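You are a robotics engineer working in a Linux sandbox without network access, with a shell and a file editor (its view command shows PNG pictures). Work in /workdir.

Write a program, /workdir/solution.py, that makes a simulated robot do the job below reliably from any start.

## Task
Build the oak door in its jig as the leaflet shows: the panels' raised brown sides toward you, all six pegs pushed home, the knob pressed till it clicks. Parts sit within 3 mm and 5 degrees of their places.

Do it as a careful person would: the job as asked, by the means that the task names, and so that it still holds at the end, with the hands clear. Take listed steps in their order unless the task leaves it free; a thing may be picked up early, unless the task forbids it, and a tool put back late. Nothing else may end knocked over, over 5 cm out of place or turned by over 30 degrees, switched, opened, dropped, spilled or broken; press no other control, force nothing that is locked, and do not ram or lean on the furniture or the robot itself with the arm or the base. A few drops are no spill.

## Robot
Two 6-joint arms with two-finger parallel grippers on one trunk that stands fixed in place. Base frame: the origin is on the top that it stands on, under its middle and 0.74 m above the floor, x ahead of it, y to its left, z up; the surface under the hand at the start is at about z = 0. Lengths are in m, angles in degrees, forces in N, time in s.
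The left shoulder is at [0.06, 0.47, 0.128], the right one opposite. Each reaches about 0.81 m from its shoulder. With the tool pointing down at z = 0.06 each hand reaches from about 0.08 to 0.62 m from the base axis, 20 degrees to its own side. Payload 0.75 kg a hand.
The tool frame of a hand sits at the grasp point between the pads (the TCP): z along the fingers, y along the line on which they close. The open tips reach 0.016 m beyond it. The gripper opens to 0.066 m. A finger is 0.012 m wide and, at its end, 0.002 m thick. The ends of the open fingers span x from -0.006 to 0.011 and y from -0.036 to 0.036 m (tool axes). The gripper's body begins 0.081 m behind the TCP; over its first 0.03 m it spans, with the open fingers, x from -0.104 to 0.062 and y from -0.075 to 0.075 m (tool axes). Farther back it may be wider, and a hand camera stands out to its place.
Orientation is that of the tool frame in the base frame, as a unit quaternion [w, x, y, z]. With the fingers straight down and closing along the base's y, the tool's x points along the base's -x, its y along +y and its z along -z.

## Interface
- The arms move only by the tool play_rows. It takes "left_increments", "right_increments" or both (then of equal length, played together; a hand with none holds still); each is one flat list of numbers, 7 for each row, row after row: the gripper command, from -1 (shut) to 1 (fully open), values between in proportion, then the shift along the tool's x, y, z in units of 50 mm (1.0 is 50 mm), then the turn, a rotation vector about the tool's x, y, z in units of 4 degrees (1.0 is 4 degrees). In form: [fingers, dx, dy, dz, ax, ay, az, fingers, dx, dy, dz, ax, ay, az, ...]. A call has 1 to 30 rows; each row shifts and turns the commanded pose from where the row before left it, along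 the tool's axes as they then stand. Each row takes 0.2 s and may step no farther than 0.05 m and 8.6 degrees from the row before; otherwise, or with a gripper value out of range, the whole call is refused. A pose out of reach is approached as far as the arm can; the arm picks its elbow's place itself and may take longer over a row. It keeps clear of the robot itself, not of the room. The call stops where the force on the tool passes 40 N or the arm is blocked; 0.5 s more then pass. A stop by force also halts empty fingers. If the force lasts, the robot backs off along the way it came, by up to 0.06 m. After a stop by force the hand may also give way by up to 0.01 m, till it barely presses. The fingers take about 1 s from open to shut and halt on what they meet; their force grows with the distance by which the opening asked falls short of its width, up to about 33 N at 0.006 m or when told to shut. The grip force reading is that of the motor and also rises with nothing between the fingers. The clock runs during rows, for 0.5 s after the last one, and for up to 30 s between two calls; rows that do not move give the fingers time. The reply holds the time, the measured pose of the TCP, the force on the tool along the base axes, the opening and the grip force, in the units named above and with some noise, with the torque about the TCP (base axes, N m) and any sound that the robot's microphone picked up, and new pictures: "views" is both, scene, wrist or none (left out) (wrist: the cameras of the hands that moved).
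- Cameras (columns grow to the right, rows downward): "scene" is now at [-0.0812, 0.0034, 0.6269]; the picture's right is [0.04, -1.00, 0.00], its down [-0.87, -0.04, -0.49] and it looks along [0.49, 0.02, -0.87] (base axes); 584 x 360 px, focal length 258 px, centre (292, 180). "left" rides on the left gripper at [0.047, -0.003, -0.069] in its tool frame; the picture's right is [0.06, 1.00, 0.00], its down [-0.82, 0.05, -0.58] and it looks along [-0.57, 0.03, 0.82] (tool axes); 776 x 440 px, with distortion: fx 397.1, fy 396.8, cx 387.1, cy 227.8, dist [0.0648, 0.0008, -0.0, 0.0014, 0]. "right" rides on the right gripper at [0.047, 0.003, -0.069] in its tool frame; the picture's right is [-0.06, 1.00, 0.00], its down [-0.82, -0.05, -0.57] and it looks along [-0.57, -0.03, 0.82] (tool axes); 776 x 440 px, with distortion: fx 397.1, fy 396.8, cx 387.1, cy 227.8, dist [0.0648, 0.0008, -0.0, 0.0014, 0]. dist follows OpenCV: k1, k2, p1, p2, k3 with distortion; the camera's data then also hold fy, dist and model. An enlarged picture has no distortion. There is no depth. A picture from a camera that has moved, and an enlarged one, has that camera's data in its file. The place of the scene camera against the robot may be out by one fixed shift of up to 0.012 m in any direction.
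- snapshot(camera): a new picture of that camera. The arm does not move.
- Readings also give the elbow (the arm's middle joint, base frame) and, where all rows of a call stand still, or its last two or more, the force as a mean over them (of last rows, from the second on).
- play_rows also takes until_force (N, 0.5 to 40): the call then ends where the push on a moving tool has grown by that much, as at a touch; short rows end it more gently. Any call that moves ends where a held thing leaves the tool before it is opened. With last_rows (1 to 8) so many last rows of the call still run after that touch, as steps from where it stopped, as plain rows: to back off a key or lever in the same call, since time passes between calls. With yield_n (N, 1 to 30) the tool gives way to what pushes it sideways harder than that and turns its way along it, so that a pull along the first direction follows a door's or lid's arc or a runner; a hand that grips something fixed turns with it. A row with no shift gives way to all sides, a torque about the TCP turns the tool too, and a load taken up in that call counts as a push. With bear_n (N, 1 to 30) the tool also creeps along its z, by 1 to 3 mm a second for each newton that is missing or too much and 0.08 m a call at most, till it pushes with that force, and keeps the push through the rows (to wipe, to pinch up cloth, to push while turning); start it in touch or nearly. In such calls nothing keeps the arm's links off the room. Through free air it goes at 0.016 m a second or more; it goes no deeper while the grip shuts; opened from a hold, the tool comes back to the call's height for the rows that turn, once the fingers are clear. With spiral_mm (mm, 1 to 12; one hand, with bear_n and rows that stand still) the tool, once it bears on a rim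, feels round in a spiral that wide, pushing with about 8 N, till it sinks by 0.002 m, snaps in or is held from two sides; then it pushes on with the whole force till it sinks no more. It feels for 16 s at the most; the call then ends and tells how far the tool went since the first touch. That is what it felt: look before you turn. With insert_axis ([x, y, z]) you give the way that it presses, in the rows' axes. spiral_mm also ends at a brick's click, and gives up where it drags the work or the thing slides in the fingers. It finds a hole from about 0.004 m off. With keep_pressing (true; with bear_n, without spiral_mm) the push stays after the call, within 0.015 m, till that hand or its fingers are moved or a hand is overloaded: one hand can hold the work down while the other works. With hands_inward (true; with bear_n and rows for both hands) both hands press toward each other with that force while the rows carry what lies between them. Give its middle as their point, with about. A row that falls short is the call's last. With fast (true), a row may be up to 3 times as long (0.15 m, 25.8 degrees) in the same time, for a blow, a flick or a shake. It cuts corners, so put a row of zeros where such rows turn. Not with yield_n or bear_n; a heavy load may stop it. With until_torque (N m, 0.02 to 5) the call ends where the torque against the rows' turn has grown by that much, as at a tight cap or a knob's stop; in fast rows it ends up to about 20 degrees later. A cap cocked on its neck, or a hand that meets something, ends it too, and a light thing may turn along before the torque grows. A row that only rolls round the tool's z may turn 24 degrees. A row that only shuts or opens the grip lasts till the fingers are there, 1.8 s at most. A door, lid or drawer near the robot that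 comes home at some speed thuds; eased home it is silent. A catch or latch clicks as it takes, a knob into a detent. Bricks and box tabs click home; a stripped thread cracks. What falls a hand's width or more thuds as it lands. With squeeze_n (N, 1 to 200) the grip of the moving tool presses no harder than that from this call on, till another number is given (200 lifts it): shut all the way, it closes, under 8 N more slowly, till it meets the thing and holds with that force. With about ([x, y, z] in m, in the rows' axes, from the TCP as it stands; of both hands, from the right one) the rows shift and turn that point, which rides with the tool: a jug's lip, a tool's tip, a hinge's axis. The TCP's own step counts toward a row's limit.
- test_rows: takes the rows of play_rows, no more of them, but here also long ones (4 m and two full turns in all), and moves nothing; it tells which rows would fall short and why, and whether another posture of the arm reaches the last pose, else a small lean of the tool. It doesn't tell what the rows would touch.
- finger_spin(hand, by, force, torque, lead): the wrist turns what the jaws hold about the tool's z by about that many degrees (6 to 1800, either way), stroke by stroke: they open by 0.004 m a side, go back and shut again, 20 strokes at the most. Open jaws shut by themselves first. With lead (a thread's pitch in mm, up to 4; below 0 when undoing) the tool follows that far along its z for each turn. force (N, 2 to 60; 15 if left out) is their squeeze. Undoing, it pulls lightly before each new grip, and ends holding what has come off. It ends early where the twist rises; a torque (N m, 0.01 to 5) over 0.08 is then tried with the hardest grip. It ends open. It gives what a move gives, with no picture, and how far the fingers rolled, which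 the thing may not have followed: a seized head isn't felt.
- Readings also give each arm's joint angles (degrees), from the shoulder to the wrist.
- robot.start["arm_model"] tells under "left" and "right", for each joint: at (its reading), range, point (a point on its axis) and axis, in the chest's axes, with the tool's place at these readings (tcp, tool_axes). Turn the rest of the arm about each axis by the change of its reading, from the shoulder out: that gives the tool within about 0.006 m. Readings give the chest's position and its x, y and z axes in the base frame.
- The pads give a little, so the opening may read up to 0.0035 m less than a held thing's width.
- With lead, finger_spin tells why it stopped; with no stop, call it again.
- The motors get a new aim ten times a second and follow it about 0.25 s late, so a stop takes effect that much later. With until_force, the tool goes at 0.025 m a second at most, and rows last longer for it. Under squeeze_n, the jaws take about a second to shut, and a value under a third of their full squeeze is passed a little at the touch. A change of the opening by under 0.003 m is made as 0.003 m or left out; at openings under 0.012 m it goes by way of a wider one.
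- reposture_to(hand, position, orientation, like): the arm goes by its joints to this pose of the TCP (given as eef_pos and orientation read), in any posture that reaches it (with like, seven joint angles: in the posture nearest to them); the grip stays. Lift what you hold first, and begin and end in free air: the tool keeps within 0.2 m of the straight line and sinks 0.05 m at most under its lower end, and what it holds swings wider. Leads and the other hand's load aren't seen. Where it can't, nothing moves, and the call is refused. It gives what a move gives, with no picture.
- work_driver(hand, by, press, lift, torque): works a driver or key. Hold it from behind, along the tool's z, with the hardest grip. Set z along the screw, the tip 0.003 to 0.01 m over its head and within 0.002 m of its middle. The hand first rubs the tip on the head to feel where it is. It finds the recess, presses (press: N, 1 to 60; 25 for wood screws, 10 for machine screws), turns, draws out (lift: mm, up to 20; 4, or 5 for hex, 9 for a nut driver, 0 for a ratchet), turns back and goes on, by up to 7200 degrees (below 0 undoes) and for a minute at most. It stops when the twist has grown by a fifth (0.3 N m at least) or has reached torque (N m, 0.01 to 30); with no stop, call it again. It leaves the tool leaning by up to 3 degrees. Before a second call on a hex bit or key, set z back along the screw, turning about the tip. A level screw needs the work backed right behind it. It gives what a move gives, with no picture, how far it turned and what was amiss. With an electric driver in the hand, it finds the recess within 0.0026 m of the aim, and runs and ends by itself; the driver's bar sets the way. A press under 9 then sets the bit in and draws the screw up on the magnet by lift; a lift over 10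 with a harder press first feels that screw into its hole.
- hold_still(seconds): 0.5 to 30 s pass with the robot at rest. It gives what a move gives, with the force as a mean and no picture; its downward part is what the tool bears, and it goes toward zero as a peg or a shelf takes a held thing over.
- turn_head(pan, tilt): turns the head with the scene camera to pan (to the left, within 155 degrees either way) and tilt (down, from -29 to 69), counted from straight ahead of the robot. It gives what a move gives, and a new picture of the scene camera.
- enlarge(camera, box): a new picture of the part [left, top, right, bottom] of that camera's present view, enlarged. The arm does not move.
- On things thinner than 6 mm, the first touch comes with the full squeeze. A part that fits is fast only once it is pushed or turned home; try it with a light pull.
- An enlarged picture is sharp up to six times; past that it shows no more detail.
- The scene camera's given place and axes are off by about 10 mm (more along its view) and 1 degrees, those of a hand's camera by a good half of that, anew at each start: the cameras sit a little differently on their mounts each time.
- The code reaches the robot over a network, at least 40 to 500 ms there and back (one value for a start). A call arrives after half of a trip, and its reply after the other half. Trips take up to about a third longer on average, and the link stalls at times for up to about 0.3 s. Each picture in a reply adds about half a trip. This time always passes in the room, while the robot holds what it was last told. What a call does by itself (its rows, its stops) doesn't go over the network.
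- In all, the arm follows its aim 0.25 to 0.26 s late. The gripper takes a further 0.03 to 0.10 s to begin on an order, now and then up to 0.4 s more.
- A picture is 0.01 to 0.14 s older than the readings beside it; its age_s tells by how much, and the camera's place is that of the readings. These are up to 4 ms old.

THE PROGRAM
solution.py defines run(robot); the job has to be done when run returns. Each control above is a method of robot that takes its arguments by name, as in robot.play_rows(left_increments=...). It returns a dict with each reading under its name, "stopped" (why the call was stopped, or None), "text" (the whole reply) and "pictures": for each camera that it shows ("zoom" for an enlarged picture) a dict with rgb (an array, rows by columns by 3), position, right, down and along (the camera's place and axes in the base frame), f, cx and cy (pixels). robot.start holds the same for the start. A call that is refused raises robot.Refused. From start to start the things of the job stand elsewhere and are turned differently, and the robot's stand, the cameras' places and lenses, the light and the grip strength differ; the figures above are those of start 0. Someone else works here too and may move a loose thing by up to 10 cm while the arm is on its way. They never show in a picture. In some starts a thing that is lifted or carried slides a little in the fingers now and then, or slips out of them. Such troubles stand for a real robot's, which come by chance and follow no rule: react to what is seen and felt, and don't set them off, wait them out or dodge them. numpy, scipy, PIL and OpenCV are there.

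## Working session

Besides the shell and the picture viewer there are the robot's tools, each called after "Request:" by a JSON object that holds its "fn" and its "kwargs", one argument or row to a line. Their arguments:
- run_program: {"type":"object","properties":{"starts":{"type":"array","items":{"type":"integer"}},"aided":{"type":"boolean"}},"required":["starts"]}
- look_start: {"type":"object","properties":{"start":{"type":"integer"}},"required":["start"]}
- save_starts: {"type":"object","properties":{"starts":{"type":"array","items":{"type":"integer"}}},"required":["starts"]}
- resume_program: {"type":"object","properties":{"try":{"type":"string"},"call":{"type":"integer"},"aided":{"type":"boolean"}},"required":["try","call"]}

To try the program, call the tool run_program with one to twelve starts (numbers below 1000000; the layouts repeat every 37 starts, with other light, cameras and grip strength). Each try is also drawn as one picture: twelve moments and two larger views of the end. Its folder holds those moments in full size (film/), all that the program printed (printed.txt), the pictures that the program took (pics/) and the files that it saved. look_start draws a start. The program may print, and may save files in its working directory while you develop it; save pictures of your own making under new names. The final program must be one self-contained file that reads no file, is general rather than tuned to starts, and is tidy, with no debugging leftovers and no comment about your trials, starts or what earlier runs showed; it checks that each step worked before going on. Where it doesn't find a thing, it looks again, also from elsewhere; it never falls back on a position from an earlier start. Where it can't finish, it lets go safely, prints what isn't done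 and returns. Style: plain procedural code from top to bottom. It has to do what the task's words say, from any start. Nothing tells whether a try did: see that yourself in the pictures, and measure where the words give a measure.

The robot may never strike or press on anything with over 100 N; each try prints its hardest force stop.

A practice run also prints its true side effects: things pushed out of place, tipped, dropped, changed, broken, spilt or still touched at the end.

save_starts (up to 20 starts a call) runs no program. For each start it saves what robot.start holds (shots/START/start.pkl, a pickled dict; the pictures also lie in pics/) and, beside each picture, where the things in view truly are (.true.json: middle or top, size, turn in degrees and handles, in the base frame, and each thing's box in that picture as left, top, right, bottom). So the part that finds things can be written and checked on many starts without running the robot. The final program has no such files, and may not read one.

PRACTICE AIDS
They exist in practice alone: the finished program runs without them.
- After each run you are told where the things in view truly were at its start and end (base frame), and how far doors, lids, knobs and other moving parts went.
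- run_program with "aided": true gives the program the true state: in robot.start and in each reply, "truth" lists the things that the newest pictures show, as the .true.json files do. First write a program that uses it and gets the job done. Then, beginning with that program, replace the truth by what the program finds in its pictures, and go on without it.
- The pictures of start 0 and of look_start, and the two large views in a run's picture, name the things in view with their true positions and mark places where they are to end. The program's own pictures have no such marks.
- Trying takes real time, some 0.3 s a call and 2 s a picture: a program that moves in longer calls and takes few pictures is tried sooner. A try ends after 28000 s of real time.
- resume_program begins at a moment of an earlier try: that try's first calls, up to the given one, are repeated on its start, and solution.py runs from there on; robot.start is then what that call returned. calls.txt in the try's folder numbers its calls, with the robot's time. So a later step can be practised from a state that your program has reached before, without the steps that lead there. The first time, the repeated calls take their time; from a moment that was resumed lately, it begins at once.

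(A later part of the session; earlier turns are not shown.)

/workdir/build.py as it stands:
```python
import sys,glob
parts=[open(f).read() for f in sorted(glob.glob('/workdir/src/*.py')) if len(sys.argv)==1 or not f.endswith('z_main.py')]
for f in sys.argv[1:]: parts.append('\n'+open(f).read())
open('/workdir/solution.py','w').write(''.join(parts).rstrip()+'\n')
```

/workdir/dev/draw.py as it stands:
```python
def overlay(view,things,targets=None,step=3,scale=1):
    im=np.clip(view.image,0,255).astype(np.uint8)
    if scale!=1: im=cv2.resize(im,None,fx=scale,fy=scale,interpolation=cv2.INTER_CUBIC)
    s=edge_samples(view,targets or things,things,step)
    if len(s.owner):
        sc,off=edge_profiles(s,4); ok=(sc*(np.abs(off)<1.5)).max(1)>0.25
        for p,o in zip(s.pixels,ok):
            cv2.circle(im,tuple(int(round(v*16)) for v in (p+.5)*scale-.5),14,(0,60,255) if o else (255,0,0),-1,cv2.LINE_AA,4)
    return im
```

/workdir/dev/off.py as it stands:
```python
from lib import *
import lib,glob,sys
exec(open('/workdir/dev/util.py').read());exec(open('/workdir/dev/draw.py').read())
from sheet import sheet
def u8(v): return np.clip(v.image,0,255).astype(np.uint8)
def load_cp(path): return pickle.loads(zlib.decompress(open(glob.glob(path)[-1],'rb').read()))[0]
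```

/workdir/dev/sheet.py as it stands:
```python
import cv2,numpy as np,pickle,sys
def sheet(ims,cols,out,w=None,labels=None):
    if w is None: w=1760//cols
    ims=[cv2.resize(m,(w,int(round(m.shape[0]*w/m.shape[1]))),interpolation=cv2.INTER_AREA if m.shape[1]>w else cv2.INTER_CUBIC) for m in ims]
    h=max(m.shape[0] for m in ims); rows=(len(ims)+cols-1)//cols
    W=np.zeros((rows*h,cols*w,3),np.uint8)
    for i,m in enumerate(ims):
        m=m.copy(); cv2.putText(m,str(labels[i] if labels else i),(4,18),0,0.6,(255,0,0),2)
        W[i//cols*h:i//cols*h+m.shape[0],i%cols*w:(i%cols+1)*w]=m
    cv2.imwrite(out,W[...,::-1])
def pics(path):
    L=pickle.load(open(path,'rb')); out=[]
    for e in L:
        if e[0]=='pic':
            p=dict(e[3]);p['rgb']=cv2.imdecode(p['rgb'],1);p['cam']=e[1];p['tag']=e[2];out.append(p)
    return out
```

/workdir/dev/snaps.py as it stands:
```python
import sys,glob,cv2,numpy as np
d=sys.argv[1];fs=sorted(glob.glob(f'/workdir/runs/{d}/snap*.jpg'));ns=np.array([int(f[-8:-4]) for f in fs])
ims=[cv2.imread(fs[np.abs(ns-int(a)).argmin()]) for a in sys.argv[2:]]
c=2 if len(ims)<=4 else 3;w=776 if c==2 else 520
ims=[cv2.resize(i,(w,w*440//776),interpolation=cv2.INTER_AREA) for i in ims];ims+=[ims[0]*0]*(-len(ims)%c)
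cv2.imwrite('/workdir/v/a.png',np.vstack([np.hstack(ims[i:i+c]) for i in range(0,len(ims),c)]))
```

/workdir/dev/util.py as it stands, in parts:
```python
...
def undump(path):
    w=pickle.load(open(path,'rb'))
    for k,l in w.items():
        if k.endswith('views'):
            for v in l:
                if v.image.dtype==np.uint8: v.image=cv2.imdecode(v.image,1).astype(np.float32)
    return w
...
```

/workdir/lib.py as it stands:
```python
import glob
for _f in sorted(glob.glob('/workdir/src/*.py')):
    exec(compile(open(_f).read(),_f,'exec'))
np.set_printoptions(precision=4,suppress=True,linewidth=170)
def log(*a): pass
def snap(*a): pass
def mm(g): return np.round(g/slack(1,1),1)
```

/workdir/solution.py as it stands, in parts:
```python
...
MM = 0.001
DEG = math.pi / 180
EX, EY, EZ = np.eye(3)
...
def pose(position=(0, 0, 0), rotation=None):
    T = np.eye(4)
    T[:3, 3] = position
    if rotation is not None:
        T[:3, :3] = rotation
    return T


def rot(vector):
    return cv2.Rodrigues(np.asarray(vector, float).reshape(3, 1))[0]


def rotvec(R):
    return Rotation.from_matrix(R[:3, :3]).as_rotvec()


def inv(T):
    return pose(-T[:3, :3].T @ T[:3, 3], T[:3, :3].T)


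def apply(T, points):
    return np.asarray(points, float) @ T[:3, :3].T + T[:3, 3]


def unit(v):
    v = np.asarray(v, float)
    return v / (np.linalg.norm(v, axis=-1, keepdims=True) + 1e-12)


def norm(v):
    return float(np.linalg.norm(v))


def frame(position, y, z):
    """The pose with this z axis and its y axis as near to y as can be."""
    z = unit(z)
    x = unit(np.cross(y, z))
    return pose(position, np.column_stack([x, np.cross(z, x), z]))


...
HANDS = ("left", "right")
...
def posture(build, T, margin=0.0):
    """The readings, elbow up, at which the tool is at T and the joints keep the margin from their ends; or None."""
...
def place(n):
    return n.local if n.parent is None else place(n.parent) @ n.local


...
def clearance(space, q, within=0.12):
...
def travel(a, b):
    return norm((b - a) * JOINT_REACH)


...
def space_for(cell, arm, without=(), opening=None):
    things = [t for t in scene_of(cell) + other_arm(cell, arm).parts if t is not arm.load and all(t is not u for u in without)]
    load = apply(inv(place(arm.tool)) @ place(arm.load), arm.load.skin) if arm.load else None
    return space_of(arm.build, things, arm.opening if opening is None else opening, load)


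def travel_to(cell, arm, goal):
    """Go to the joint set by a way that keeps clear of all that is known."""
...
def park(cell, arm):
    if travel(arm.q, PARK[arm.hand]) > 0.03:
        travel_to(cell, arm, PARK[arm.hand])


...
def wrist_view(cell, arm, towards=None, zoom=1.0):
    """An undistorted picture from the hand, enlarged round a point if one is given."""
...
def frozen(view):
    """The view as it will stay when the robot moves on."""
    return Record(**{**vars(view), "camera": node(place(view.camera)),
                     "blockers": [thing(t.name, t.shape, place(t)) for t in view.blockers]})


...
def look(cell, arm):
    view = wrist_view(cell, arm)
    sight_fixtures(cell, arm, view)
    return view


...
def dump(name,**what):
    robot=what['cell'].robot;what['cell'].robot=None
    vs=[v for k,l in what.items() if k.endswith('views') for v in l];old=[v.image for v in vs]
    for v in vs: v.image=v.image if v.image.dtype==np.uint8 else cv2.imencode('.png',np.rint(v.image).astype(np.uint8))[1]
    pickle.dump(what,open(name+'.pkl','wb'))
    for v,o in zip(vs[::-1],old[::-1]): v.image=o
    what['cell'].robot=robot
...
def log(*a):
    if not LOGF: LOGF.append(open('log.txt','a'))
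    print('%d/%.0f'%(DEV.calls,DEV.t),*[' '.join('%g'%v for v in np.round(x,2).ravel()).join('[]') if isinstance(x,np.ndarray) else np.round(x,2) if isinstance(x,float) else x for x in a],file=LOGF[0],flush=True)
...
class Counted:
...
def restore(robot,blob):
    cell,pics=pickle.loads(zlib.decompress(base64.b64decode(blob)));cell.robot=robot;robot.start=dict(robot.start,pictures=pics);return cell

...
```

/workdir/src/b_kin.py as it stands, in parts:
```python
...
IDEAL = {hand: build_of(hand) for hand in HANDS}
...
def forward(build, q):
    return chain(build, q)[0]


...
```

```bash
cd /workdir && ./py - <<'E'
from off import *
for run,lo,hi in (('014_start18',593,603),('014_start16',660,669),('014_start18',740,747),('014_start18',806,812)):
    M=pickle.load(open(f'runs/{run}/moves.pkl','rb'))
    print(run)
    for c,h,q0,q,cm,w,l,lead in M:
        if lo<=c<=hi:
            T=forward(IDEAL[h],q);print(c,h,'q',np.round(q/DEG),'cmd-q',np.round((cm[-1]-q)/DEG,1),'tcp',np.round(T[:3,3]/MM),'F',np.round(w[:3]))
E
grep -E "^(59[4-9]|60[0-3]|74[4-7])\b" runs/014_start18/calls.txt | cut -c1-200; sed -n 1,3p runs/014_start18/calls.txt | cut -c1-200
```

```text
014_start18
594 left q [-94.   2. 146.  41.  82.  76.] cmd-q [ 0.1 -0.2  1.5  0.8 -1.  -0.2] tcp [181. 346.  66.] F [-1. -2.  3.]
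596 left q [-94.   2. 146.  41.  81.  76.] cmd-q [ 2.7  3.5  5.2  5.9 -5.6 -5.7] tcp [181. 347.  66.] F [ 0. -2.  2.]
597 left q [-95.   2. 146.  39.  83.  78.] cmd-q [ 3.5  3.3  6.6  7.3 -7.4 -7.3] tcp [176. 347.  69.] F [-1. -2.  2.]
598 left q [-95.   3. 145.  38.  84.  80.] cmd-q [ 4.1  3.4  7.5  8.9 -9.3 -8.7] tcp [172. 349.  71.] F [-1. -3.  3.]
600 left q [-94.   4. 145.  37.  86.  81.] cmd-q [  7.9   5.8  10.2  15.7 -14.8 -14.5] tcp [170. 354.  73.] F [-0. -2.  2.]
601 left q [-95.   4. 145.  34.  87.  84.] cmd-q [  7.8   3.3  10.6  15.6 -15.8 -14.1] tcp [162. 361.  71.] F [ 0.  2. -4.]
602 left q [-95.   4. 145.  33.  87.  85.] cmd-q [  7.9   3.5  10.7  16.1 -16.4 -14.4] tcp [161. 364.  71.] F [-0.  2. -4.]
014_start16
661 left q [-62.  12. 137.  46.  86. 108.] cmd-q [-0.4 -0.3 -0.4 -0.4  0.1 -0.5] tcp [262. 393.  67.] F [-0.  2. -1.]
663 left q [-60.  14. 140.  49.  82. 105.] cmd-q [ 0.1 -0.5 -0.3  0.2 -0.2 -0.6] tcp [267. 411.  54.] F [ 1.  1. -1.]
664 left q [-60.  14. 140.  50.  82. 105.] cmd-q [ 0.  -0.4 -0.2 -0.  -0.2 -0.6] tcp [268. 411.  54.] F [ 1. -2. -2.]
666 left q [-59.  14. 142.  51.  80. 104.] cmd-q [ 2.3  0.3  0.4  1.9 -1.4 -0.7] tcp [269. 419.  49.] F [ 1. -4.  3.]
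667 left q [-60.  15. 142.  50.  81. 103.] cmd-q [ 3.3 -0.3  0.4  2.7 -2.2 -0.5] tcp [265. 418.  48.] F [ 3. -1.  1.]
668 left q [-60.  15. 142.  50.  81. 103.] cmd-q [ 3.7 -0.5  0.8  3.1 -2.8 -0.5] tcp [265. 418.  48.] F [2. 0. 2.]
014_start18
740 left q [169. -33. 143.  -5.  85.  59.] cmd-q [-147.5   13.7   -6.9  -38.2    2.3  -95.4] tcp [-53. 511. 120.] F [10. -1.  7.]
743 left q [169. -33. 142.  -5.  85.  59.] cmd-q [-147.8   23.6   -8.4  -44.5   -8.9 -151.1] tcp [-57. 511. 120.] F [9. 0. 6.]
014_start18
808 left q [ -41.   27.   91.   -0.   94. -107.] cmd-q [107.  -38.9  27.4  10.1 -12.8 185.4] tcp [322. 239.  56.] F [ 5. -4. -0.]
594 1176.0 s play_rows
595 1176.3 s enlarge
596 1177.5 s play_rows
597 1179.5 s play_rows
598 1181.7 s play_rows
599 1182.0 s enlarge
600 1184.6 s play_rows
601 1188.6 s play_rows
602 1192.9 s play_rows
603 1193.2 s enlarge
744 1777.1 s enlarge
745 1778.8 s play_rows
746 1779.7 s reposture_to
747 1786.8 s play_rows
1 6.7 s play_rows
2 8.9 s play_rows
3 9.8 s reposture_to
```

```bash
cd /workdir && ./py - <<'E'
from off import *
for run in sorted(glob.glob('runs/014_start*')):
    M=pickle.load(open(f'{run}/moves.pkl','rb'));print(run,len(M));prev=False
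    for c,h,q0,q,cm,w,l,lead in M:
        bad=np.abs(cm[-1]-q).max()>3*DEG
        if bad and not prev:
            T=forward(IDEAL[h],q);print(' ',c,h,'from',np.round(q0/DEG),'q',np.round(q/DEG),'cmd',np.round((cm[-1])/DEG),'tcp',np.round(T[:3,3]/MM),'F',np.round(w[:3]))
        prev=bad
E
grep -n "test_rows" -r dev/*.py old 2>/dev/null | head -5 | cut -c1-160
```

```text
runs/014_start14 170
runs/014_start16 446
  667 left from [-59.  14. 142.  51.  80. 104.] q [-60.  15. 142.  50.  81. 103.] cmd [-56.  15. 142.  52.  79. 103.] tcp [265. 418.  48.] F [ 3. -1.  1.]
  686 left from [  4. -29. 105.   4.  96.  -6.] q [  5. -28. 105.   3.  95.  -5.] cmd [ 12. -27. 105.  -0.  93.   0.] tcp [289. 500. 291.] F [ 3. -0.  2.]
  692 left from [  5. -28. 105.   3.  95.  -5.] q [ -8.  11. 100.   9. 111.  57.] cmd [ -5.  11.  99.   9. 109.  60.] tcp [324. 463. 155.] F [-1.  0.  0.]
  706 left from [  7. -29. 104.   3.  96.  -4.] q [ 37. -16. 113.  -3.  84. 143.] cmd [ 40. -13. 111.  -5.  83. 145.] tcp [280. 623. 195.] F [-1. -1. -2.]
  719 left from [  7. -28. 104.   2.  95.  -2.] q [  8. -28. 104.   2.  95.  -2.] cmd [ 14. -26. 104.  -2.  93.   4.] tcp [290. 507. 296.] F [ 2. -0.  3.]
  732 left from [ -22.   30.   74.  -51.   74. -117.] q [-71.   8. 102.  19.  53. -68.] cmd [-68.   4. 104.  18.  50. -67.] tcp [253.  66. 135.] F [-0.  1.  0.]
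  744 left from [-26.  29.  63. -12.  92. 160.] q [-36.  27.  61.  -7.  85. 144.] cmd [-33.  24.  61.  -9.  84. 147.] tcp [464. 151. 182.] F [ 1. -2. -1.]
  748 left from [-23.  26.  68. -20.  87. 131.] q [  5. -30. 104.   2.  97.  -3.] cmd [ 13. -28. 104.  -2.  94.   3.] tcp [279. 498. 303.] F [2. 0. 5.]
  761 left from [  6. -30. 105.   1.  97.  -3.] q [  7. -29. 105.   1.  96.  -2.] cmd [ 14. -28. 105.  -3.  93.   3.] tcp [284. 500. 294.] F [-1. -0. -1.]
  767 left from [  7. -29. 105.   1.  96.  -2.] q [ -6.  11. 101.   6. 111.  60.] cmd [ -2.  11.  98.   6. 109.  63.] tcp [322. 465. 155.] F [-1. -0. -0.]
  792 left from [  8. -28. 105.   1.  95.  -1.] q [ 26.  -4. 115. -26. 100. -53.] cmd [ 28.  -1. 112. -27. 100. -50.] tcp [296. 490. 170.] F [-1. -0. -2.]
  805 left from [  8. -28. 104.   2.  96.  -1.] q [  8. -27. 104.   2.  96.  -1.] cmd [ 15. -26. 104.  -2.  93.   5.] tcp [290. 510. 289.] F [ 2.  1. -0.]
  831 left from [  8. -28. 104.   2.  96.  -1.] q [ 45.  12.  89. -32. 102. -91.] cmd [ 47.  15.  85. -34. 102. -90.] tcp [376. 642. 198.] F [2. 3. 0.]
  845 left from [ 25.   7.  93.  -4. 108.  26.] q [-32.  29.  57.   6. 102. 164.] cmd [-29.  27.  56.   5. 101. 167.] tcp [470. 240. 190.] F [ 1. -2. -1.]
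runs/014_start18 435
  596 left from [-94.   2. 146.  41.  81.  76.] q [-94.   2. 146.  41.  81.  76.] cmd [-91.   6. 152.  47.  76.  71.] tcp [181. 347.  66.] F [ 0. -2.  2.]
  630 left from [ -6. -27.  99.   9. 107. -20.] q [  4. -19. 137.  67.  46.  40.] cmd [ 13.  -7. 134.  84.  28.  21.] tcp [370. 624. 179.] F [ 0.  0. -4.]
  642 left from [ -5. -26.  98.   9. 106. -20.] q [-40.  33.  57. -14.  79. 142.] cmd [-35.  25.  66. -18.  71. 154.] tcp [452.  81. 157.] F [-5.  5. -4.]
  651 left from [ -5. -28.  99.   9. 105. -20.] q [ -4. -28.  99.   8. 105. -19.] cmd [ 15. -26. 108.  -1.  88.   1.] tcp [271. 484. 319.] F [ 0. -0.  3.]
  656 left from [ -4. -28. 100.   8. 104. -19.] q [ -4. -28. 100.   8. 104. -19.] cmd [ 16. -26. 108.  -1.  88.   1.] tcp [271. 484. 316.] F [ 1. -1.  2.]
  661 left from [ -4. -28. 100.   8. 104. -19.] q [ -2. -27. 102.   7. 103. -18.] cmd [ 16. -26. 109.  -2.  88.   2.] tcp [273. 486. 304.] F [ 1.  0. -3.]
  669 left from [ -3. -28. 101.   7. 103. -18.] q [-33.  -5. 117. -23.  65.  28.] cmd [-23.  -5. 121. -30.  59.  48.] tcp [298. 233. 136.] F [-2.  2. -3.]
  680 left from [ -3. -29. 101.   8. 103. -18.] q [-40.   0. 102.  -3.  63.  88.] cmd [-31.  -4. 109. -11.  53. 104.] tcp [362. 205. 169.] F [-3.  4. -3.]
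  689 left from [ -2. -29. 102.   7. 102. -17.] q [ -1. -29. 103.   6. 101. -16.] cmd [ 18. -26. 110.  -4.  86.   5.] tcp [272. 487. 302.] F [3. 0. 0.]
  698 left from [ -1. -29. 103.   6. 101. -16.] q [ 38.  -0.  97.  -1.  53. 156.] cmd [ 40.  14.  90. -15.  47. 167.] tcp [425. 746. 222.] F [0. 0. 1.]
  708 left from [ -1. -28. 103.   4. 101. -16.] q [ -14.   14.   84.  -17.   98. -152.] cmd [  -8.   16.   83.  -19.   93. -140.] tcp [408. 325. 180.] F [-4.  1. -1.]
  760 left from [ 10. -19.  98.  -9.  93.   2.] q [ -33.    9.   81.  -20.   86. -115.] cmd [ -28.    7.   95.  -16.   77. -113.] tcp [375. 187. 223.] F [ 6. -4.  3.]
  769 left from [ 10. -20.  99.  -7.  93.   2.] q [ 10. -21. 100.  -7.  94.   1.] cmd [ 15. -24. 110.  -2.  86.   2.] tcp [329. 493. 291.] F [-0.  0.  1.]
  777 left from [ 10. -21. 100.  -7.  94.   1.] q [ 36.   4. 109. -22.  48. 144.] cmd [ 45.   3. 113. -21.  41. 150.] tcp [437. 674. 129.] F [ 1.  2. -2.]
  793 left from [ -14.   57.   13.   10.  120. -135.] q [  -8.   58.   14.    7.  120. -153.] cmd [ 17. -26. 112.  -2.  85.   2.] tcp [589. 419. 131.] F [0. 0. 2.]
  800 left from [  -8.   59.   15.    7.  119. -153.] q [   2.   26.   72.    8.   86. -175.] cmd [  42.   26.   78.  -33.   57. -111.] tcp [524. 513. 133.] F [10.  0.  2.]
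  840 left from [  8. -28. 104.  -0.  94.   0.] q [ 67.  -5. 106.  12. 105.  61.] cmd [ 71.  -1. 107.  13.  98.  60.] tcp [120. 709. 198.] F [3. 6. 3.]
runs/014_start24 300
dev/collect3.py:31:        LOG.append(('test',h,AIM[h],robot.test_rows(**{h+'_increments':[-1.,0,0,0.1,0,0,0, -1.,0,0,20.,0,0,0]})))
```

```bash
cd /workdir && awk -F/ '($1>=56 && $1<=110) || ($1>=160 && $1<=212)' runs/014_start14/log.txt | grep -vE "wrist|STOP" | sed 's/ sd .*//' | cut -c1-100; ./py dev/snaps.py 014_start14 80 81 190 192
```

```text
56/148 PLAN plain stile right jig False 3.25 grip 0 [0 0 5] tool z [-0.02 0.5 -0.87]
59/160   fit plain stile 0.96 234 [-0.2 -0.4 -0.2 0.2 0.7 0.1]
62/163   fit plain stile 0.87 276 [0.2 0.3 -0.2 0.1 -0.5 0]
64/166   fit plain stile 0.85 273 [0.1 0.1 -0.1 -0 -0.2 0]
64/166   at grip [-0.9 -0.6 -0.4 -0.1 -0 0.3]
66/168   shut 18.9
69/170   fit plain stile 0.83 379 [0.1 0.3 -0.4 -0.3 0.1 -0.1]
73/179   fit plain stile 0.86 390 [0 0 -0 -0.1 0 0]
76/181   fit plain stile 0.83 382 [-0.1 -0.2 0.2 -0 -0 -0]
79/186  lined up [0.8 0.5 0.7 -0.3 0 0.2]
80/187  sink 32.47 [0.8 1 32.5 0.1 -0.2 0.1] F [1.2 2.5 -1.4]
81/189  sink 29.87 [0.3 0.1 29.9 0.1 -0.3 -0] F [-2.9 -2 -2.4]
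82/191  sink 27.38 [-0.7 0.3 27.4 0.1 0.1 -0] F [1.6 1.6 -1.1]
83/192  sink 23.78 [-0.5 -0.3 23.8 -0.1 0 -0] F [-4 -3.8 -2.2]
84/194  sink 19.9 [-0.5 -0.1 19.9 -0.1 0.1 -0] F [1.9 -2.3 0.2]
85/195  sink 16.44 [-0.5 -0.4 16.4 -0.2 0 -0.1] F [-2.8 -1.7 -1.9]
86/197  sink 14.63 [-0.4 -0.8 14.6 -0 -0.1 -0] F [-6.2 -7.2 4.4]
87/199  sink 14.39 [-0.3 -0.6 14.4 0.3 -0.2 -0] F [-4.1 -7.4 9.6]
89/199   fit plain stile 0.86 412 [-0.1 -0.1 0.2 -0.3 -4.1 0.1]
89/199  stopped 14.5 [0.39 -0.53 -13.61]
92/203   fit plain stile 0.87 427 [-0.2 -0 0.4 0.3 -2.6 -0.1]
92/203  lined up [-0.2 -0.3 -1.9 2.4 -0.2 -0.1]
93/206  sink 16.92 [-0.4 -0.9 16.9 -0.2 0.1 0.2] F [-1.6 -3.9 -1.7]
94/208  sink 14.57 [-0.3 -1 14.6 -0.1 0.1 0.3] F [-4.3 -7 7.2]
95/209  sink 14.39 [-0.2 -0.9 14.4 0.2 0.1 0.2] F [-5.3 -7.9 10.5]
97/209   fit plain stile 0.87 451 [-0.2 -0 0.2 -0 -4.1 0.2]
97/209  stopped 14.44 [0.42 -0.75 -13.5]
100/213   fit plain stile 0.87 445 [-0.4 -0.1 0.4 -0 -2.2 -0.1]
100/213  lined up [0.4 -0.1 -1.3 2.3 0.2 -0]
101/216  sink 17.56 [-0.2 -1.1 17.6 -0 0.1 0] F [-2 -3.5 -2.1]
102/217  sink 15.06 [-0.3 -1.1 15.1 0.1 0.1 0.1] F [-6.4 -7.3 4.9]
103/219  sink 14.92 [-0.3 -0.9 14.9 0.2 0 0.1] F [-5.2 -9 6.7]
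105/219   fit plain stile 0.88 451 [-0.2 -0.1 0.4 -0.1 -4.1 0.1]
105/219  stopped 14.52 [0.42 -0.62 -13.61]
108/223   fit plain stile 0.86 454 [-0.4 -0.2 0.4 -0 -2.6 -0.2]
108/223  lined up [0.3 0.6 -1.5 2.8 0.2 -0]
109/226  sink 19.16 [-0.4 0.3 19.2 0.1 0.1 -0] F [-4.2 -3.8 -2.6]
110/227  sink 15.77 [-0.4 0 15.8 0 0.2 -0.1] F [-0.1 -0.6 1.8]
160/289  sink 27.52 [-0.2 0.7 27.5 0 0.2 -0.1] F [-2.2 -3.1 -2.2]
161/290  sink 23.94 [-0.3 0.4 23.9 0.1 0.1 -0.1] F [-2.2 -2.7 -1.7]
162/292  sink 20.78 [-0.4 0 20.8 0.1 0.1 0.1] F [-4.4 -5.6 -2.9]
163/293  sink 14.57 [-0.5 -1.4 14.6 -0.3 0.2 0.1] F [-2.9 -5.4 -1.9]
164/294  sink 14.44 [-0.4 -1.4 14.4 -0.4 -0.1 0.1] F [-4.8 -4.9 9.9]
166/294   fit plain stile 0.86 481 [0.1 -0.1 0.4 -0.3 -4.6 -0.1]
166/294  stopped 14.23 [0.36 -0.67 -13.71]
169/298   fit plain stile 0.87 483 [0.3 -0.4 0.5 0.1 -2.5 -0.2]
169/298  lined up [0.3 -0.1 -1.4 2.4 -0 0.1]
170/301  sink 18.21 [-0.1 -0.6 18.2 -0.2 0.2 -0.2] F [-5 -7.6 -3]
171/303  sink 14.93 [-0.3 -0.8 14.9 -0.4 0.2 0] F [-5.6 -6.2 -0.5]
172/304  sink 9.61 [-0.4 -0.8 9.6 -0.1 0.1 0.1] F [-0.5 -0.9 1]
173/306  sink 5.25 [-0.3 -0.2 5.3 -0.1 0.1 0.2] F [-0.4 -0.3 0.2]
174/307  sink 0.63 [-0.2 -0 0.6 -0.1 0.1 0.2] F [0.6 1.4 2.3]
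175/309  sink 0.53 [-0.3 -0.1 0.5 -0.1 0.1 0.2] F [0.1 0.3 3]
175/309  stopped 0.53 [-0.28 -0.09 -0.19]
178/310   fit plain stile 0.88 456 [0.6 -0.2 0.6 0.2 0.1 0.1]
178/310  seated 0.88 [0.6 -0.2 0.6 0.2 0.1 0.1]
182/314   fit plain stile 0.95 410 [0.4 -0 0.6 0.2 0.4 0]
182/314  seated 0.95 [0.4 -0 0.6 0.2 0.4 0]
184/322 PLAN rail 1 right mortise False 4.27 grip 1 [0 0 -45] tool z [0.87 0.03 -0.5]
186/328   fit rail 1 0.87 103 [-0.2 -0 -0.7 0.1 -0.1 -0.1]
188/331   fit rail 1 0.91 121 [0.1 0.2 -0 0.1 0 0]
190/332   fit rail 1 0.93 121 [0 0.1 0.2 -0.2 0 0]
190/332   at grip [-0.8 -0.5 0.5 -0.2 0.1 -0]
192/335   shut 44.3
194/338 SETBACK the right arm was stopped: stopped in row 9 (right hand): the held thing left the to
203/346 seek rail 1 [480 -272 12] [404 -242 113] (np.float32(0.28), 138, 2)
203/346 seek rail 1 [456 -184 12] [418 -249 81] (np.float32(0.37), 146, 2)
203/346 seek rail 1 [288 656 12] [254 589 93] (np.float32(0.05), 167, 2)
203/346 seek rail 1 [536 664 12] [572 621 55] (np.float32(0.08), 90, 1)
203/346 seek rail 1 [408 664 12] [309 637 51] (np.float32(0.09), 185, 2)
203/346 seek rail 1 [168 632 12] [256 602 80] (np.float32(0.06), 181, 2)
207/360 seek rail 1 [496 -288 12] [492 -270 10] (np.float32(0.83), 452, 4)
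207/360 grooves [-0 -0] (np.float64(0.0), ((-1, 1),))
208/368 PLAN rail 1 right mortise False 4.2 grip 1 [0 0 -45] tool z [0.87 0.03 -0.5]
210/376   fit rail 1 0.88 102 [-0.8 -0.5 -0.5 -0.3 0.3 -0]
212/378   fit rail 1 0.91 122 [0.2 0.1 -0 -0 0 0]
```

View /workdir/v/a.png

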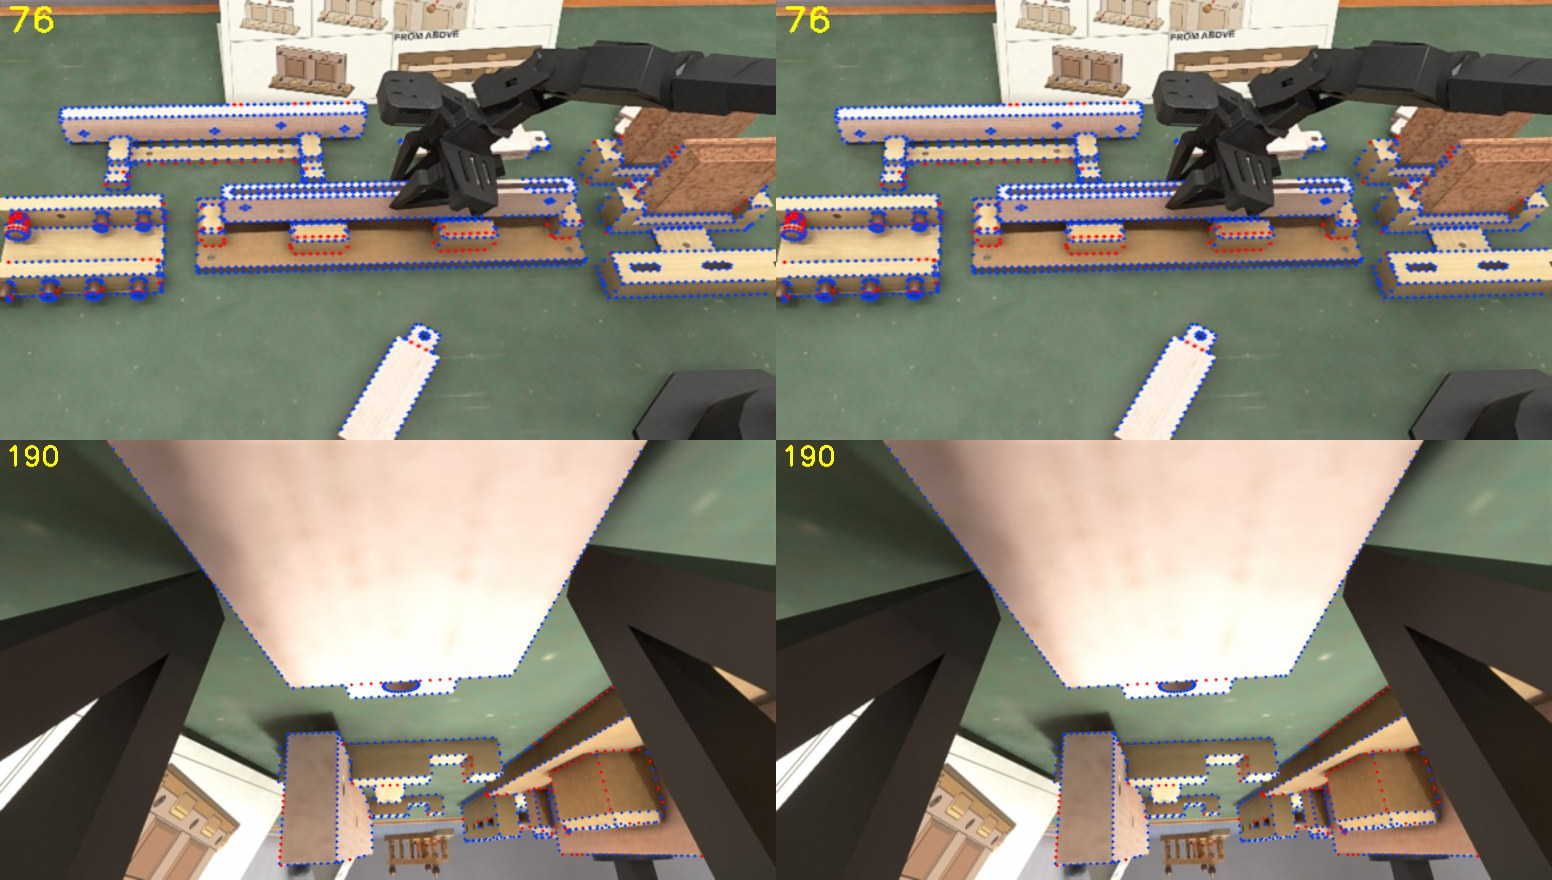

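```bash
cd /workdir && awk -F/ '($1>=262 && $1<=305)' runs/014_start14/log.txt | grep -vE "wrist|STOP" | sed 's/ sd .*//' | cut -c1-100; echo;  awk -F/ '($1>=159 && $1<=200)' runs/014_start16/log.txt | grep -vE "wrist|STOP" | sed 's/ sd .*//' | cut -c1-100 | tail -22; for s in 14 16 18 24; do grep -A2 "shut 4" runs/014_start$s/log.txt | grep -E "shut|fit" | sed 's/ sd .*//' | awk -v s=$s '{print s,$0}' | grep -A1 shut | grep -v '^--' ; done | paste - - | cut -c1-120
```

```text
262/472 PLAN rail 1 right mortise False 4.35 grip 1 [0 0 -45] tool z [0.87 0.03 -0.5]
264/479   fit rail 1 0.88 104 [-0 -0.5 -0.6 -0.2 -0.3 0.1]
266/481   fit rail 1 0.91 122 [0.3 -0.1 -0.1 -0.1 0 -0]
268/483   fit rail 1 0.94 122 [-0.3 -0.3 0.5 0 0.1 -0]
268/483   at grip [-0.4 -1 0.5 -0.2 0.4 0]
270/486   shut 44.3
273/489   fit rail 1 0.91 197 [-0.6 -0.1 0 0.1 0 -0.8]
277/499   fit rail 1 0.9 225 [-3 0.4 1.9 0.3 0.2 0.4]
280/501   fit rail 1 0.85 226 [-0.2 -0.1 0.1 0.2 0 -0.1]
283/506  lined up [0.4 -0.5 -0.1 0.7 0.2 0]
284/508  sink 24.6 [0.9 -0.4 24.6 -0.4 0.2 -0.1] F [-0.6 -2.3 -1.1]
285/509  sink 21.15 [0.5 1.4 21.2 -0 -0.1 0.1] F [-1.5 0.4 -0.7]
286/511  sink 17.65 [0.6 1.6 17.7 0.3 0 0.2] F [-1.1 1.2 -1.4]
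287/512  sink 17.14 [0.4 1.5 17.1 0.3 -0.3 0.3] F [-1.8 -1.1 2.8]
289/512   fit rail 1 0.79 199 [-1.1 0.1 1.7 0.4 -1.8 0.4]
289/512  stopped 15.35 [1.61 2.05 -0.15]
292/515   fit rail 1 0.83 225 [1.6 -0.1 -1.4 0 1.1 -0.5]
292/515  lined up [-0.5 0.6 -0.7 -0.5 -0.6 0]
293/517  sink 22.89 [0.4 -0.5 22.9 -0.2 -0.6 -0.3] F [-3.4 -3.4 4.6]
295/517   fit rail 1 0.8 232 [0.8 -0.1 1 -0 -1.2 0.1]
295/517  stopped 23.05 [1.53 0.36 -0.01]
298/520   fit rail 1 0.86 233 [-0 -0.1 0.6 0.2 0 -0.1]
301/524  lined up [-0.8 0.8 -0.4 -0.3 -0.1 -0.1]
302/526  sink 27.48 [0.1 0.1 27.5 0.2 -0.3 0] F [-0.1 -0.8 -1.2]
303/528  sink 26.01 [0.5 1.1 26 0.1 -0.4 0.3] F [0.3 -1.8 -1.1]
304/529  sink 25.95 [0.5 1.1 26 0.4 -0.5 0.3] F [0.2 -0.5 0.6]

161/344   fit rail 2 0.98 127 [1 0.2 0.2 -0.5 -0.5 -0.2]
163/347   fit rail 2 0.94 150 [-0.1 0.1 0.1 0.1 -0.1 -0]
165/349   fit rail 2 0.97 173 [-0.2 -0.2 0.1 0 0 0]
165/349   at grip [-0.3 0.1 0.7 -0.1 0.1 -0.2]
167/352   shut 44.3
170/355   fit rail 2 0.92 287 [0.9 -0.3 0 -0.1 0.1 0.3]
174/365   fit rail 2 0.92 299 [-0.5 -0 -0.1 0.2 0.3 -0]
177/367   fit rail 2 0.93 281 [0 0.1 -0.3 -0.1 -0.1 -0]
180/372  lined up [0.7 0.3 0.6 0.2 0.2 0.1]
181/374  sink 28.64 [-0.6 -0.4 28.6 -0.3 -0 -0.1] F [-1.7 3.9 0.1]
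182/375  sink 26.99 [0 0.1 27 -0.2 -0 0] F [0.9 0.7 -1]
183/376  sink 26.0 [0.1 0.2 26 -0.2 -0 -0.1] F [0.3 3.6 -0.4]
185/376   fit rail 2 0.92 277 [0.6 0.2 -0.2 0.1 0 -0]
185/376  stopped 24.99 [-0.9 -0.43 -0.04]
188/379   fit rail 2 0.91 276 [0.5 0.1 -0.5 -0 -0.2 -0]
191/384  lined up [-0.6 -1.2 0.6 0.1 -0 0.2]
192/385  sink 28.18 [-0.6 -0.7 28.2 -0.4 0.1 -0.1] F [-0.7 0.2 -1.1]
193/386  sink 26.84 [0.1 0.5 26.8 -0.3 -0.2 -0] F [-0.2 3.5 -0.7]
194/388  sink 26.62 [0.1 0.6 26.6 -0.3 -0.2 0.1] F [0.4 0.6 -1.3]
196/388   fit rail 2 0.91 278 [0.1 0.1 -0.4 -0.1 -0.1 -0]
196/388  stopped 25.03 [-1.03 -0.33 -0.04]
199/390   fit rail 2 0.88 288 [0.4 0.2 -0.5 -0 -0.1 -0.1]
14 192/335   shut 44.3	14 216/383   shut 44.3
14 219/385   fit rail 1 0.84 228 [-0.6 0.4 0.1 0.1 -0 -0.1]	14 243/435   shut 44.3
14 246/437   fit rail 1 0.94 183 [-0.2 0.6 -0 0.1 -0 0.3]	14 270/486   shut 44.3
14 273/489   fit rail 1 0.91 197 [-0.6 -0.1 0 0.1 0 -0.8]	16 64/180   shut 44.5
16 67/183   fit rail 3 0.85 203 [0.5 -0 -0.2 0.5 -0 -0.4]	16 131/295   shut 44.3
16 134/297   fit rail 1 0.89 184 [1.1 -0.1 -0.9 0.2 0 -0.2]	16 167/352   shut 44.3
16 170/355   fit rail 2 0.92 287 [0.9 -0.3 0 -0.1 0.1 0.3]	16 301/511   shut 44.5
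16 304/514   fit rail 3 0.94 124 [0.9 -0.3 -0.4 0.2 -0.1 -0.2]	18 106/263   shut 44.5
18 109/265   fit rail 1 0.84 242 [-0.5 -0.3 0.1 0.1 0 -0.2]	18 144/338   shut 44.1
18 147/342   fit rail 2 0.95 235 [-1.3 0 0.2 -0.2 0 0.4]	18 184/414   shut 44.5
18 187/418   fit rail 3 0.93 148 [-0.8 0.2 -0.2 0.1 0.3 0]	18 210/477   shut 44.5
18 213/480   fit rail 3 0.9 181 [-0.7 0.2 0.3 0.2 0.1 -0.2]	24 121/300   shut 44.4
24 124/303   fit rail 1 0.87 241 [-0.5 -0.3 0.4 -0.1 -0.1 -0.2]	24 160/372   shut 44.4
24 163/374   fit rail 2 0.96 175 [0.4 -0.5 -0.1 0.1 -0 0.2]	24 200/452   shut 44.4
24 203/455   fit rail 3 0.86 148 [-0.7 -0.2 -0.3 -0.1 -0 -0.1]	
```

```bash
cd /workdir
cat dev/resume.py; cat > dev/exp2.py <<'E'
def rows_along(arm,way):
    aims=[arm.aim]+[forward(IDEAL[arm.hand],q) for q in way];rows=[]
    for a,b in zip(aims,aims[1:]):
        step=inv(a)@b;rows+=[1.0]+(step[:3,3]/0.05).tolist()+(rotvec(step)/(4*DEG)).tolist()
    return rows
def run(robot):
  try:
    robot=Counted(robot);cell=restore(robot,STATE);cell.ghosts=[]
    views=[]
    P=place(cell.panels[0])
    jobs=[('right',[apply(P,(0,s*0.06,0.066)) for s in (-1,1)],14,4.0),('left',[place(cell.pegs[0])[:3,3]-0.01*EX],5,4.0),('left',[place(cell.knob)[:3,3]-0.012*EX],4,3.0)]
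    for hand,targets,n,zoom in jobs:
        arm=cell.arms[hand];space=space_for(cell,arm);qs=[]
        rnd=np.random.default_rng(1)
        for _ in range(20000):
            t=targets[rnd.integers(len(targets))];along=unit(rnd.normal(size=3)*(1,1,0.5)-0.4*EZ)
            if along[2]>0 or (hand=='left' and along[0]<-0.1): continue
            C=frame(t-along*rnd.uniform(0.15,0.19),rnd.normal(size=3),along)@pose(rotation=rot(EX*-12*DEG))
            q=posture(arm.build,C@inv(arm.camera.local),8*DEG)
            if q is not None and q[2]<128*DEG and clearance(space,q)>0.025: qs.append((q,t,along))
        chosen=[max(qs,key=lambda c:abs(c[2][1]))]
        while len(chosen)<n: chosen.append(max(qs,key=lambda c:min(norm(c[2]-d[2])+3*norm(c[1]-d[1]) for d in chosen)))
        while chosen:
            q,t,along=chosen.pop(int(np.argmin([travel(c[0],arm.q) for c in chosen])))
            try: travel_to(cell,arm,q)
            except Setback as s: log(s);continue
            v=look(cell,arm);z=wrist_view(cell,arm,t,zoom);views+=[frozen(v),frozen(z)];log('view',hand,along)
        park(cell,arm)
    dump('geo',cell=cell,views=views)
    rnd=np.random.default_rng(0);R=[]
    for k in range(700):
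        arm=cell.arms[HANDS[k%2]]
        while True:
            q=rnd.uniform([-110,-60,105,-150,12,-170],[110,45,165,150,122,170])*DEG
            T=forward(IDEAL[arm.hand],q)
            if T[2,3]>0.02 and T[2,2]<0.3 and T[0,3]>0.0: break
        q0=posture(IDEAL[arm.hand],arm.aim,-1)
        way=[q0+(q-q0)*(1-(1-(i+1)/24)**1.5) for i in range(24)]
        try: r=cell.robot.test_rows(**{arm.hand+'_increments':rows_along(arm,way)})
        except robot.Refused as e: r={'text':'REF '+str(e)}
        R.append((arm.hand,np.array(way),{k:v for k,v in r.items() if k!='pictures'}))
    pickle.dump(R,open('tests.pkl','wb'))
  except Exception: log(traceback.format_exc()[-900:])
E
python3 dev/resume.py 014_start24 62 dev/exp2.py; ls runs/014_start24/cp_start*; python3 -c "import ast;ast.parse(open('solution.py').read())"; cat dev/mock1.py | head -30
```

```text
import sys,glob,base64,subprocess
f=glob.glob(f'/workdir/runs/{sys.argv[1]}/cp_*_{sys.argv[2]}.bin')[0]
open('/tmp/state.py','w').write('STATE=%r\n'%base64.b64encode(open(f,'rb').read()).decode())
subprocess.run(['python3','/workdir/build.py','/workdir/dev/util.py','/tmp/state.py']+sys.argv[3:]);print(f)
runs/014_start24/cp_start_61.bin
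# kinematic mock with ray-cast pictures
import pickle,json,sys,numpy as np,time,os
g={};exec(open('/workdir/solution.py').read(),g);globals().update(g)
class M:
    class Refused(Exception): pass
    def __init__(s,n):
        s.start=pickle.load(open(f'/workdir/shots/{n}/start.pkl','rb'));tr=s.start['truth']=json.load(open(f'/workdir/shots/{n}/pics/000_scene.true.json'))['things']
        s.c=new_cell(s);s.T={h:read_pose(s.start,h) for h in HANDS};s.op={h:OPEN for h in HANDS};s.t=0;s.calls=0
        k=np.array([t for t in tr if t['name']=='door knob'][0]['centre'])-(0.006,0.403,0.029);k[2]=0
        s.c.kit=node(pose(k));s.c.fixtures=[thing(n,sh,pose(k+at)) for n,(sh,at) in FIXTURES.items()];fill_racks(s.c);s.c.leaflet=thing('l',LEAFLET,pose(k+(0.32,-0.06,0)))
        for i,t in enumerate([t for t in tr if 'rail' in t['name'] and 'stand' not in t['name']]):
            new_part(s.c,'rail','r',RAILS[(-1,1) if 'double' in t['name'] else (1,)],.07,pose((*t['centre'][:2],.0095),rot_z(t['yaw']*DEG)@rot_y(90*DEG)))
        s.held={}
        s.H=frame((-0.074,0,0.634),(-0.83,0,-0.558),(0.558,0,-0.83))
    def reply(s,**k):
        r=dict(s.start,stopped=None,text='',time=s.t,**k);s.calls+=1
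        for h in HANDS:
            q=posture(IDEAL[h],s.T[h],-1);T,P,_=chain(IDEAL[h],q);x,y,z,w=Rotation.from_matrix(T[:3,:3]).as_quat()
            r.update({h+'_eef_pos':T[:3,3],h+'_orientation':[w,x,y,z],h+'_joint angles':np.insert(q*MIRROR[h]/DEG,2,0),h+'_elbow':P[2],h+'_opening':s.op[h]})
        take_readings(s.c,r);return r
    def play_rows(s,views=None,**k):
        for h in HANDS:
            if h+'_increments' in k:
                R=np.reshape(k[h+'_increments'],(-1,7));assert 0<len(R)<=30;s.t+=0.5+0.2*len(R)
                for r in R:
                    assert norm(r[1:4])<=1 and norm(r[4:])*4<=8.6
                    s.T[h]=s.T[h]@pose(r[1:4]*0.05,rot(r[4:]*4*DEG));s.fingers(h,(r[0]+1)/2*OPEN)
        return s.reply()
    def fingers(s,h,op):
        if h in s.held and op>s.op[h]:Traceback (most recent call last):
  File "/workdir/dev/resume.py", line 2, in <module>
    f=glob.glob(f'/workdir/runs/{sys.argv[1]}/cp_*_{sys.argv[2]}.bin')[0]
      ~~~~~~~~~~~~~~~~~~~~~~~~~~~~~~~~~~~~~~~~~~~~~~~~~~~~~~~~~~~~~~~~^^^
IndexError: list index out of range
```

```bash
cd /workdir && python3 dev/resume.py 014_start24 61 dev/exp2.py; sed -n 58,63p runs/014_start24/calls.txt; head -12 runs/014_start24/log.txt | tail -5 | cut -c1-100
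```

```text
/workdir/runs/014_start24/cp_start_61.bin
58 178.1 s enlarge
59 184.8 s play_rows
60 185.1 s enlarge
61 185.6 s enlarge
62 193.2 s play_rows
63 194.9 s play_rows
44/116   fit peg 3 0.9 90 [-0.6 -0 0 -0 -0.5 -0.3] sd [0.3 0.3 0.3 0 0.9 0.8]
44/116   fit peg 4 0.8 94 [-0.4 0 0.1 -0 -0.3 -0.3] sd [0.3 0.2 0.3 0 0.9 0.7]
44/116   fit peg 5 0.82 138 [-0.6 -0.2 -0 -0 -0.2 0.1] sd [0.2 0.3 0.3 0 0.9 0.9]
44/116   fit peg 6 0.84 105 [-0.5 -0.1 0 -0 -0.1 -0.1] sd [0.2 0.3 0.3 0 0.9 0.9]
44/116   fit knob 0.52 299 [-0.2 -0.1 0.2 -0 -0.1 0.1] sd [0.2 0.3 0.3 0 0.8 0.8]
```

Request:
{"fn": "resume_program", "kwargs": {
  "try": "014_start24",
  "call": 61,
  "aided": true
}}

```text
start 24: the program ran to its end; ended at 541 s after 776 calls; force stops 0; side effects: none; picture: runs/015_start24/film.png
truly, at the start (base frame, m): plain door stile middle [0.45, 0.17, 0.031], turned -90.0 degrees; knob stile middle [0.51, 0.17, 0.031], turned -90.0 degrees; end rail middle [0.194, -0.085, 0.01], turned 23.0 degrees; double-grooved rail middle [0.187, -0.257, 0.01], turned -29.0 degrees; end rail middle [0.487, -0.264, 0.01], turned 44.0 degrees; raised door panel middle [0.358, -0.35, 0.08], turned -90.0 degrees; raised door panel middle [0.433, -0.35, 0.08], turned -90.0 degrees; walnut peg middle [0.277, 0.248, 0.03], turned -90.0 degrees; walnut peg middle [0.277, 0.292, 0.03], turned -90.0 degrees; walnut peg middle [0.277, 0.338, 0.03], turned -90.0 degrees; walnut peg middle [0.277, 0.383, 0.03], turned -90.0 degrees; walnut peg middle [0.367, 0.247, 0.03], turned -90.0 degrees; walnut peg middle [0.367, 0.293, 0.03], turned -90.0 degrees; door knob middle [0.356, 0.383, 0.029], turned -90.0 degrees; door leaflet middle [0.68, -0.079, 0.133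], turned -90.0 degrees
truly, at the end (base frame, m): plain door stile middle [0.45, 0.17, 0.031], turned -90.0 degrees; knob stile middle [0.51, 0.17, 0.031], turned -90.0 degrees; end rail middle [0.194, -0.085, 0.01], turned 23.0 degrees; double-grooved rail middle [0.187, -0.257, 0.01], turned -29.0 degrees; end rail middle [0.487, -0.264, 0.01], turned 44.0 degrees; raised door panel middle [0.358, -0.35, 0.08], turned -90.0 degrees; raised door panel middle [0.433, -0.35, 0.08], turned -90.0 degrees; walnut peg middle [0.277, 0.248, 0.03], turned -90.0 degrees; walnut peg middle [0.277, 0.292, 0.03], turned -90.0 degrees; walnut peg middle [0.277, 0.338, 0.03], turned -90.0 degrees; walnut peg middle [0.277, 0.383, 0.03], turned -90.0 degrees; walnut peg middle [0.367, 0.247, 0.03], turned -90.0 degrees; walnut peg middle [0.367, 0.293, 0.03], turned -90.0 degrees; door knob middle [0.356, 0.383, 0.029], turned -90.0 degrees
```

```bash
cd /workdir && tail -4 runs/015_start24/log.txt | cut -c1-200; ./py - <<'E'
from off import *
import collections,re
R=pickle.load(open('runs/015_start24/tests.pkl','rb'))
print(len(R),R[0][2].keys())
C=collections.Counter(re.sub(r'[-\d.]+','#',r[2]['text'])[:420] for r in R)
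for t,n in C.most_common(7): print(n,repr(t))
print([r[2]['text'] for r in R if 'itself' in r[2]['text'] or 'own' in r[2]['text']][0][:900])
w=undump('runs/015_start24/geo.pkl');V=w['views']
ims=[cv2.resize(u8(v),(388,220),interpolation=cv2.INTER_AREA) for v in V[1::2]]
ims+=[ims[0]*0]*(-len(ims)%4)
cv2.imwrite('v/a.png',np.vstack([np.hstack(ims[i:i+4]) for i in range(0,len(ims),4)])[...,::-1])
E
```

```text
65/315 view left [0.4 -0.14 -0.91]
68/321 view left [-0.1 -0.66 -0.74]
71/328 view left [-0.06 -1 -0.08]
75/341 view left [0.02 0.92 -0.39]
700 dict_keys(['stopped', 'text', 'every row is in reach', 'truth'])
635 'every row is in reach'
7 "left hand would fall short: row #, #, #, #, #, #, #, #, #, #, #, # (row #: the arm would meet the robot's body; short by # m and # degrees; no clear posture reaches the last pose from here)"
5 "left hand would fall short: row #, #, #, #, #, #, #, #, #, # (row #: the arm would meet the robot's body; short by # m and # degrees; no clear posture reaches the last pose from here)"
4 "left hand would fall short: row # (row #: the arm would meet the robot's body; short by # m and # degrees; no clear posture reaches the last pose from here; it does with the tool turned by [#, #, #] degrees about the base axes)"
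3 "right hand would fall short: row #, #, #, #, #, #, #, #, # (row #: the arm would meet the robot's body; short by # m and # degrees; no clear posture reaches the last pose from here)"
3 "right hand would fall short: row #, #, #, #, #, #, #, #, #, #, #, # (row #: the arm would meet the robot's body; short by # m and # degrees; no clear posture reaches the last pose from here)"
3 "right hand would fall short: row #, #, #, # (row #: the arm would meet the robot's body; short by # m and # degrees; no clear posture reaches the last pose from here; it does with the tool turned by [#, #, #] degrees about the base axes)"Traceback (most recent call last):
  File "<stdin>", line 7, in <module>
IndexError: list index out of range
```

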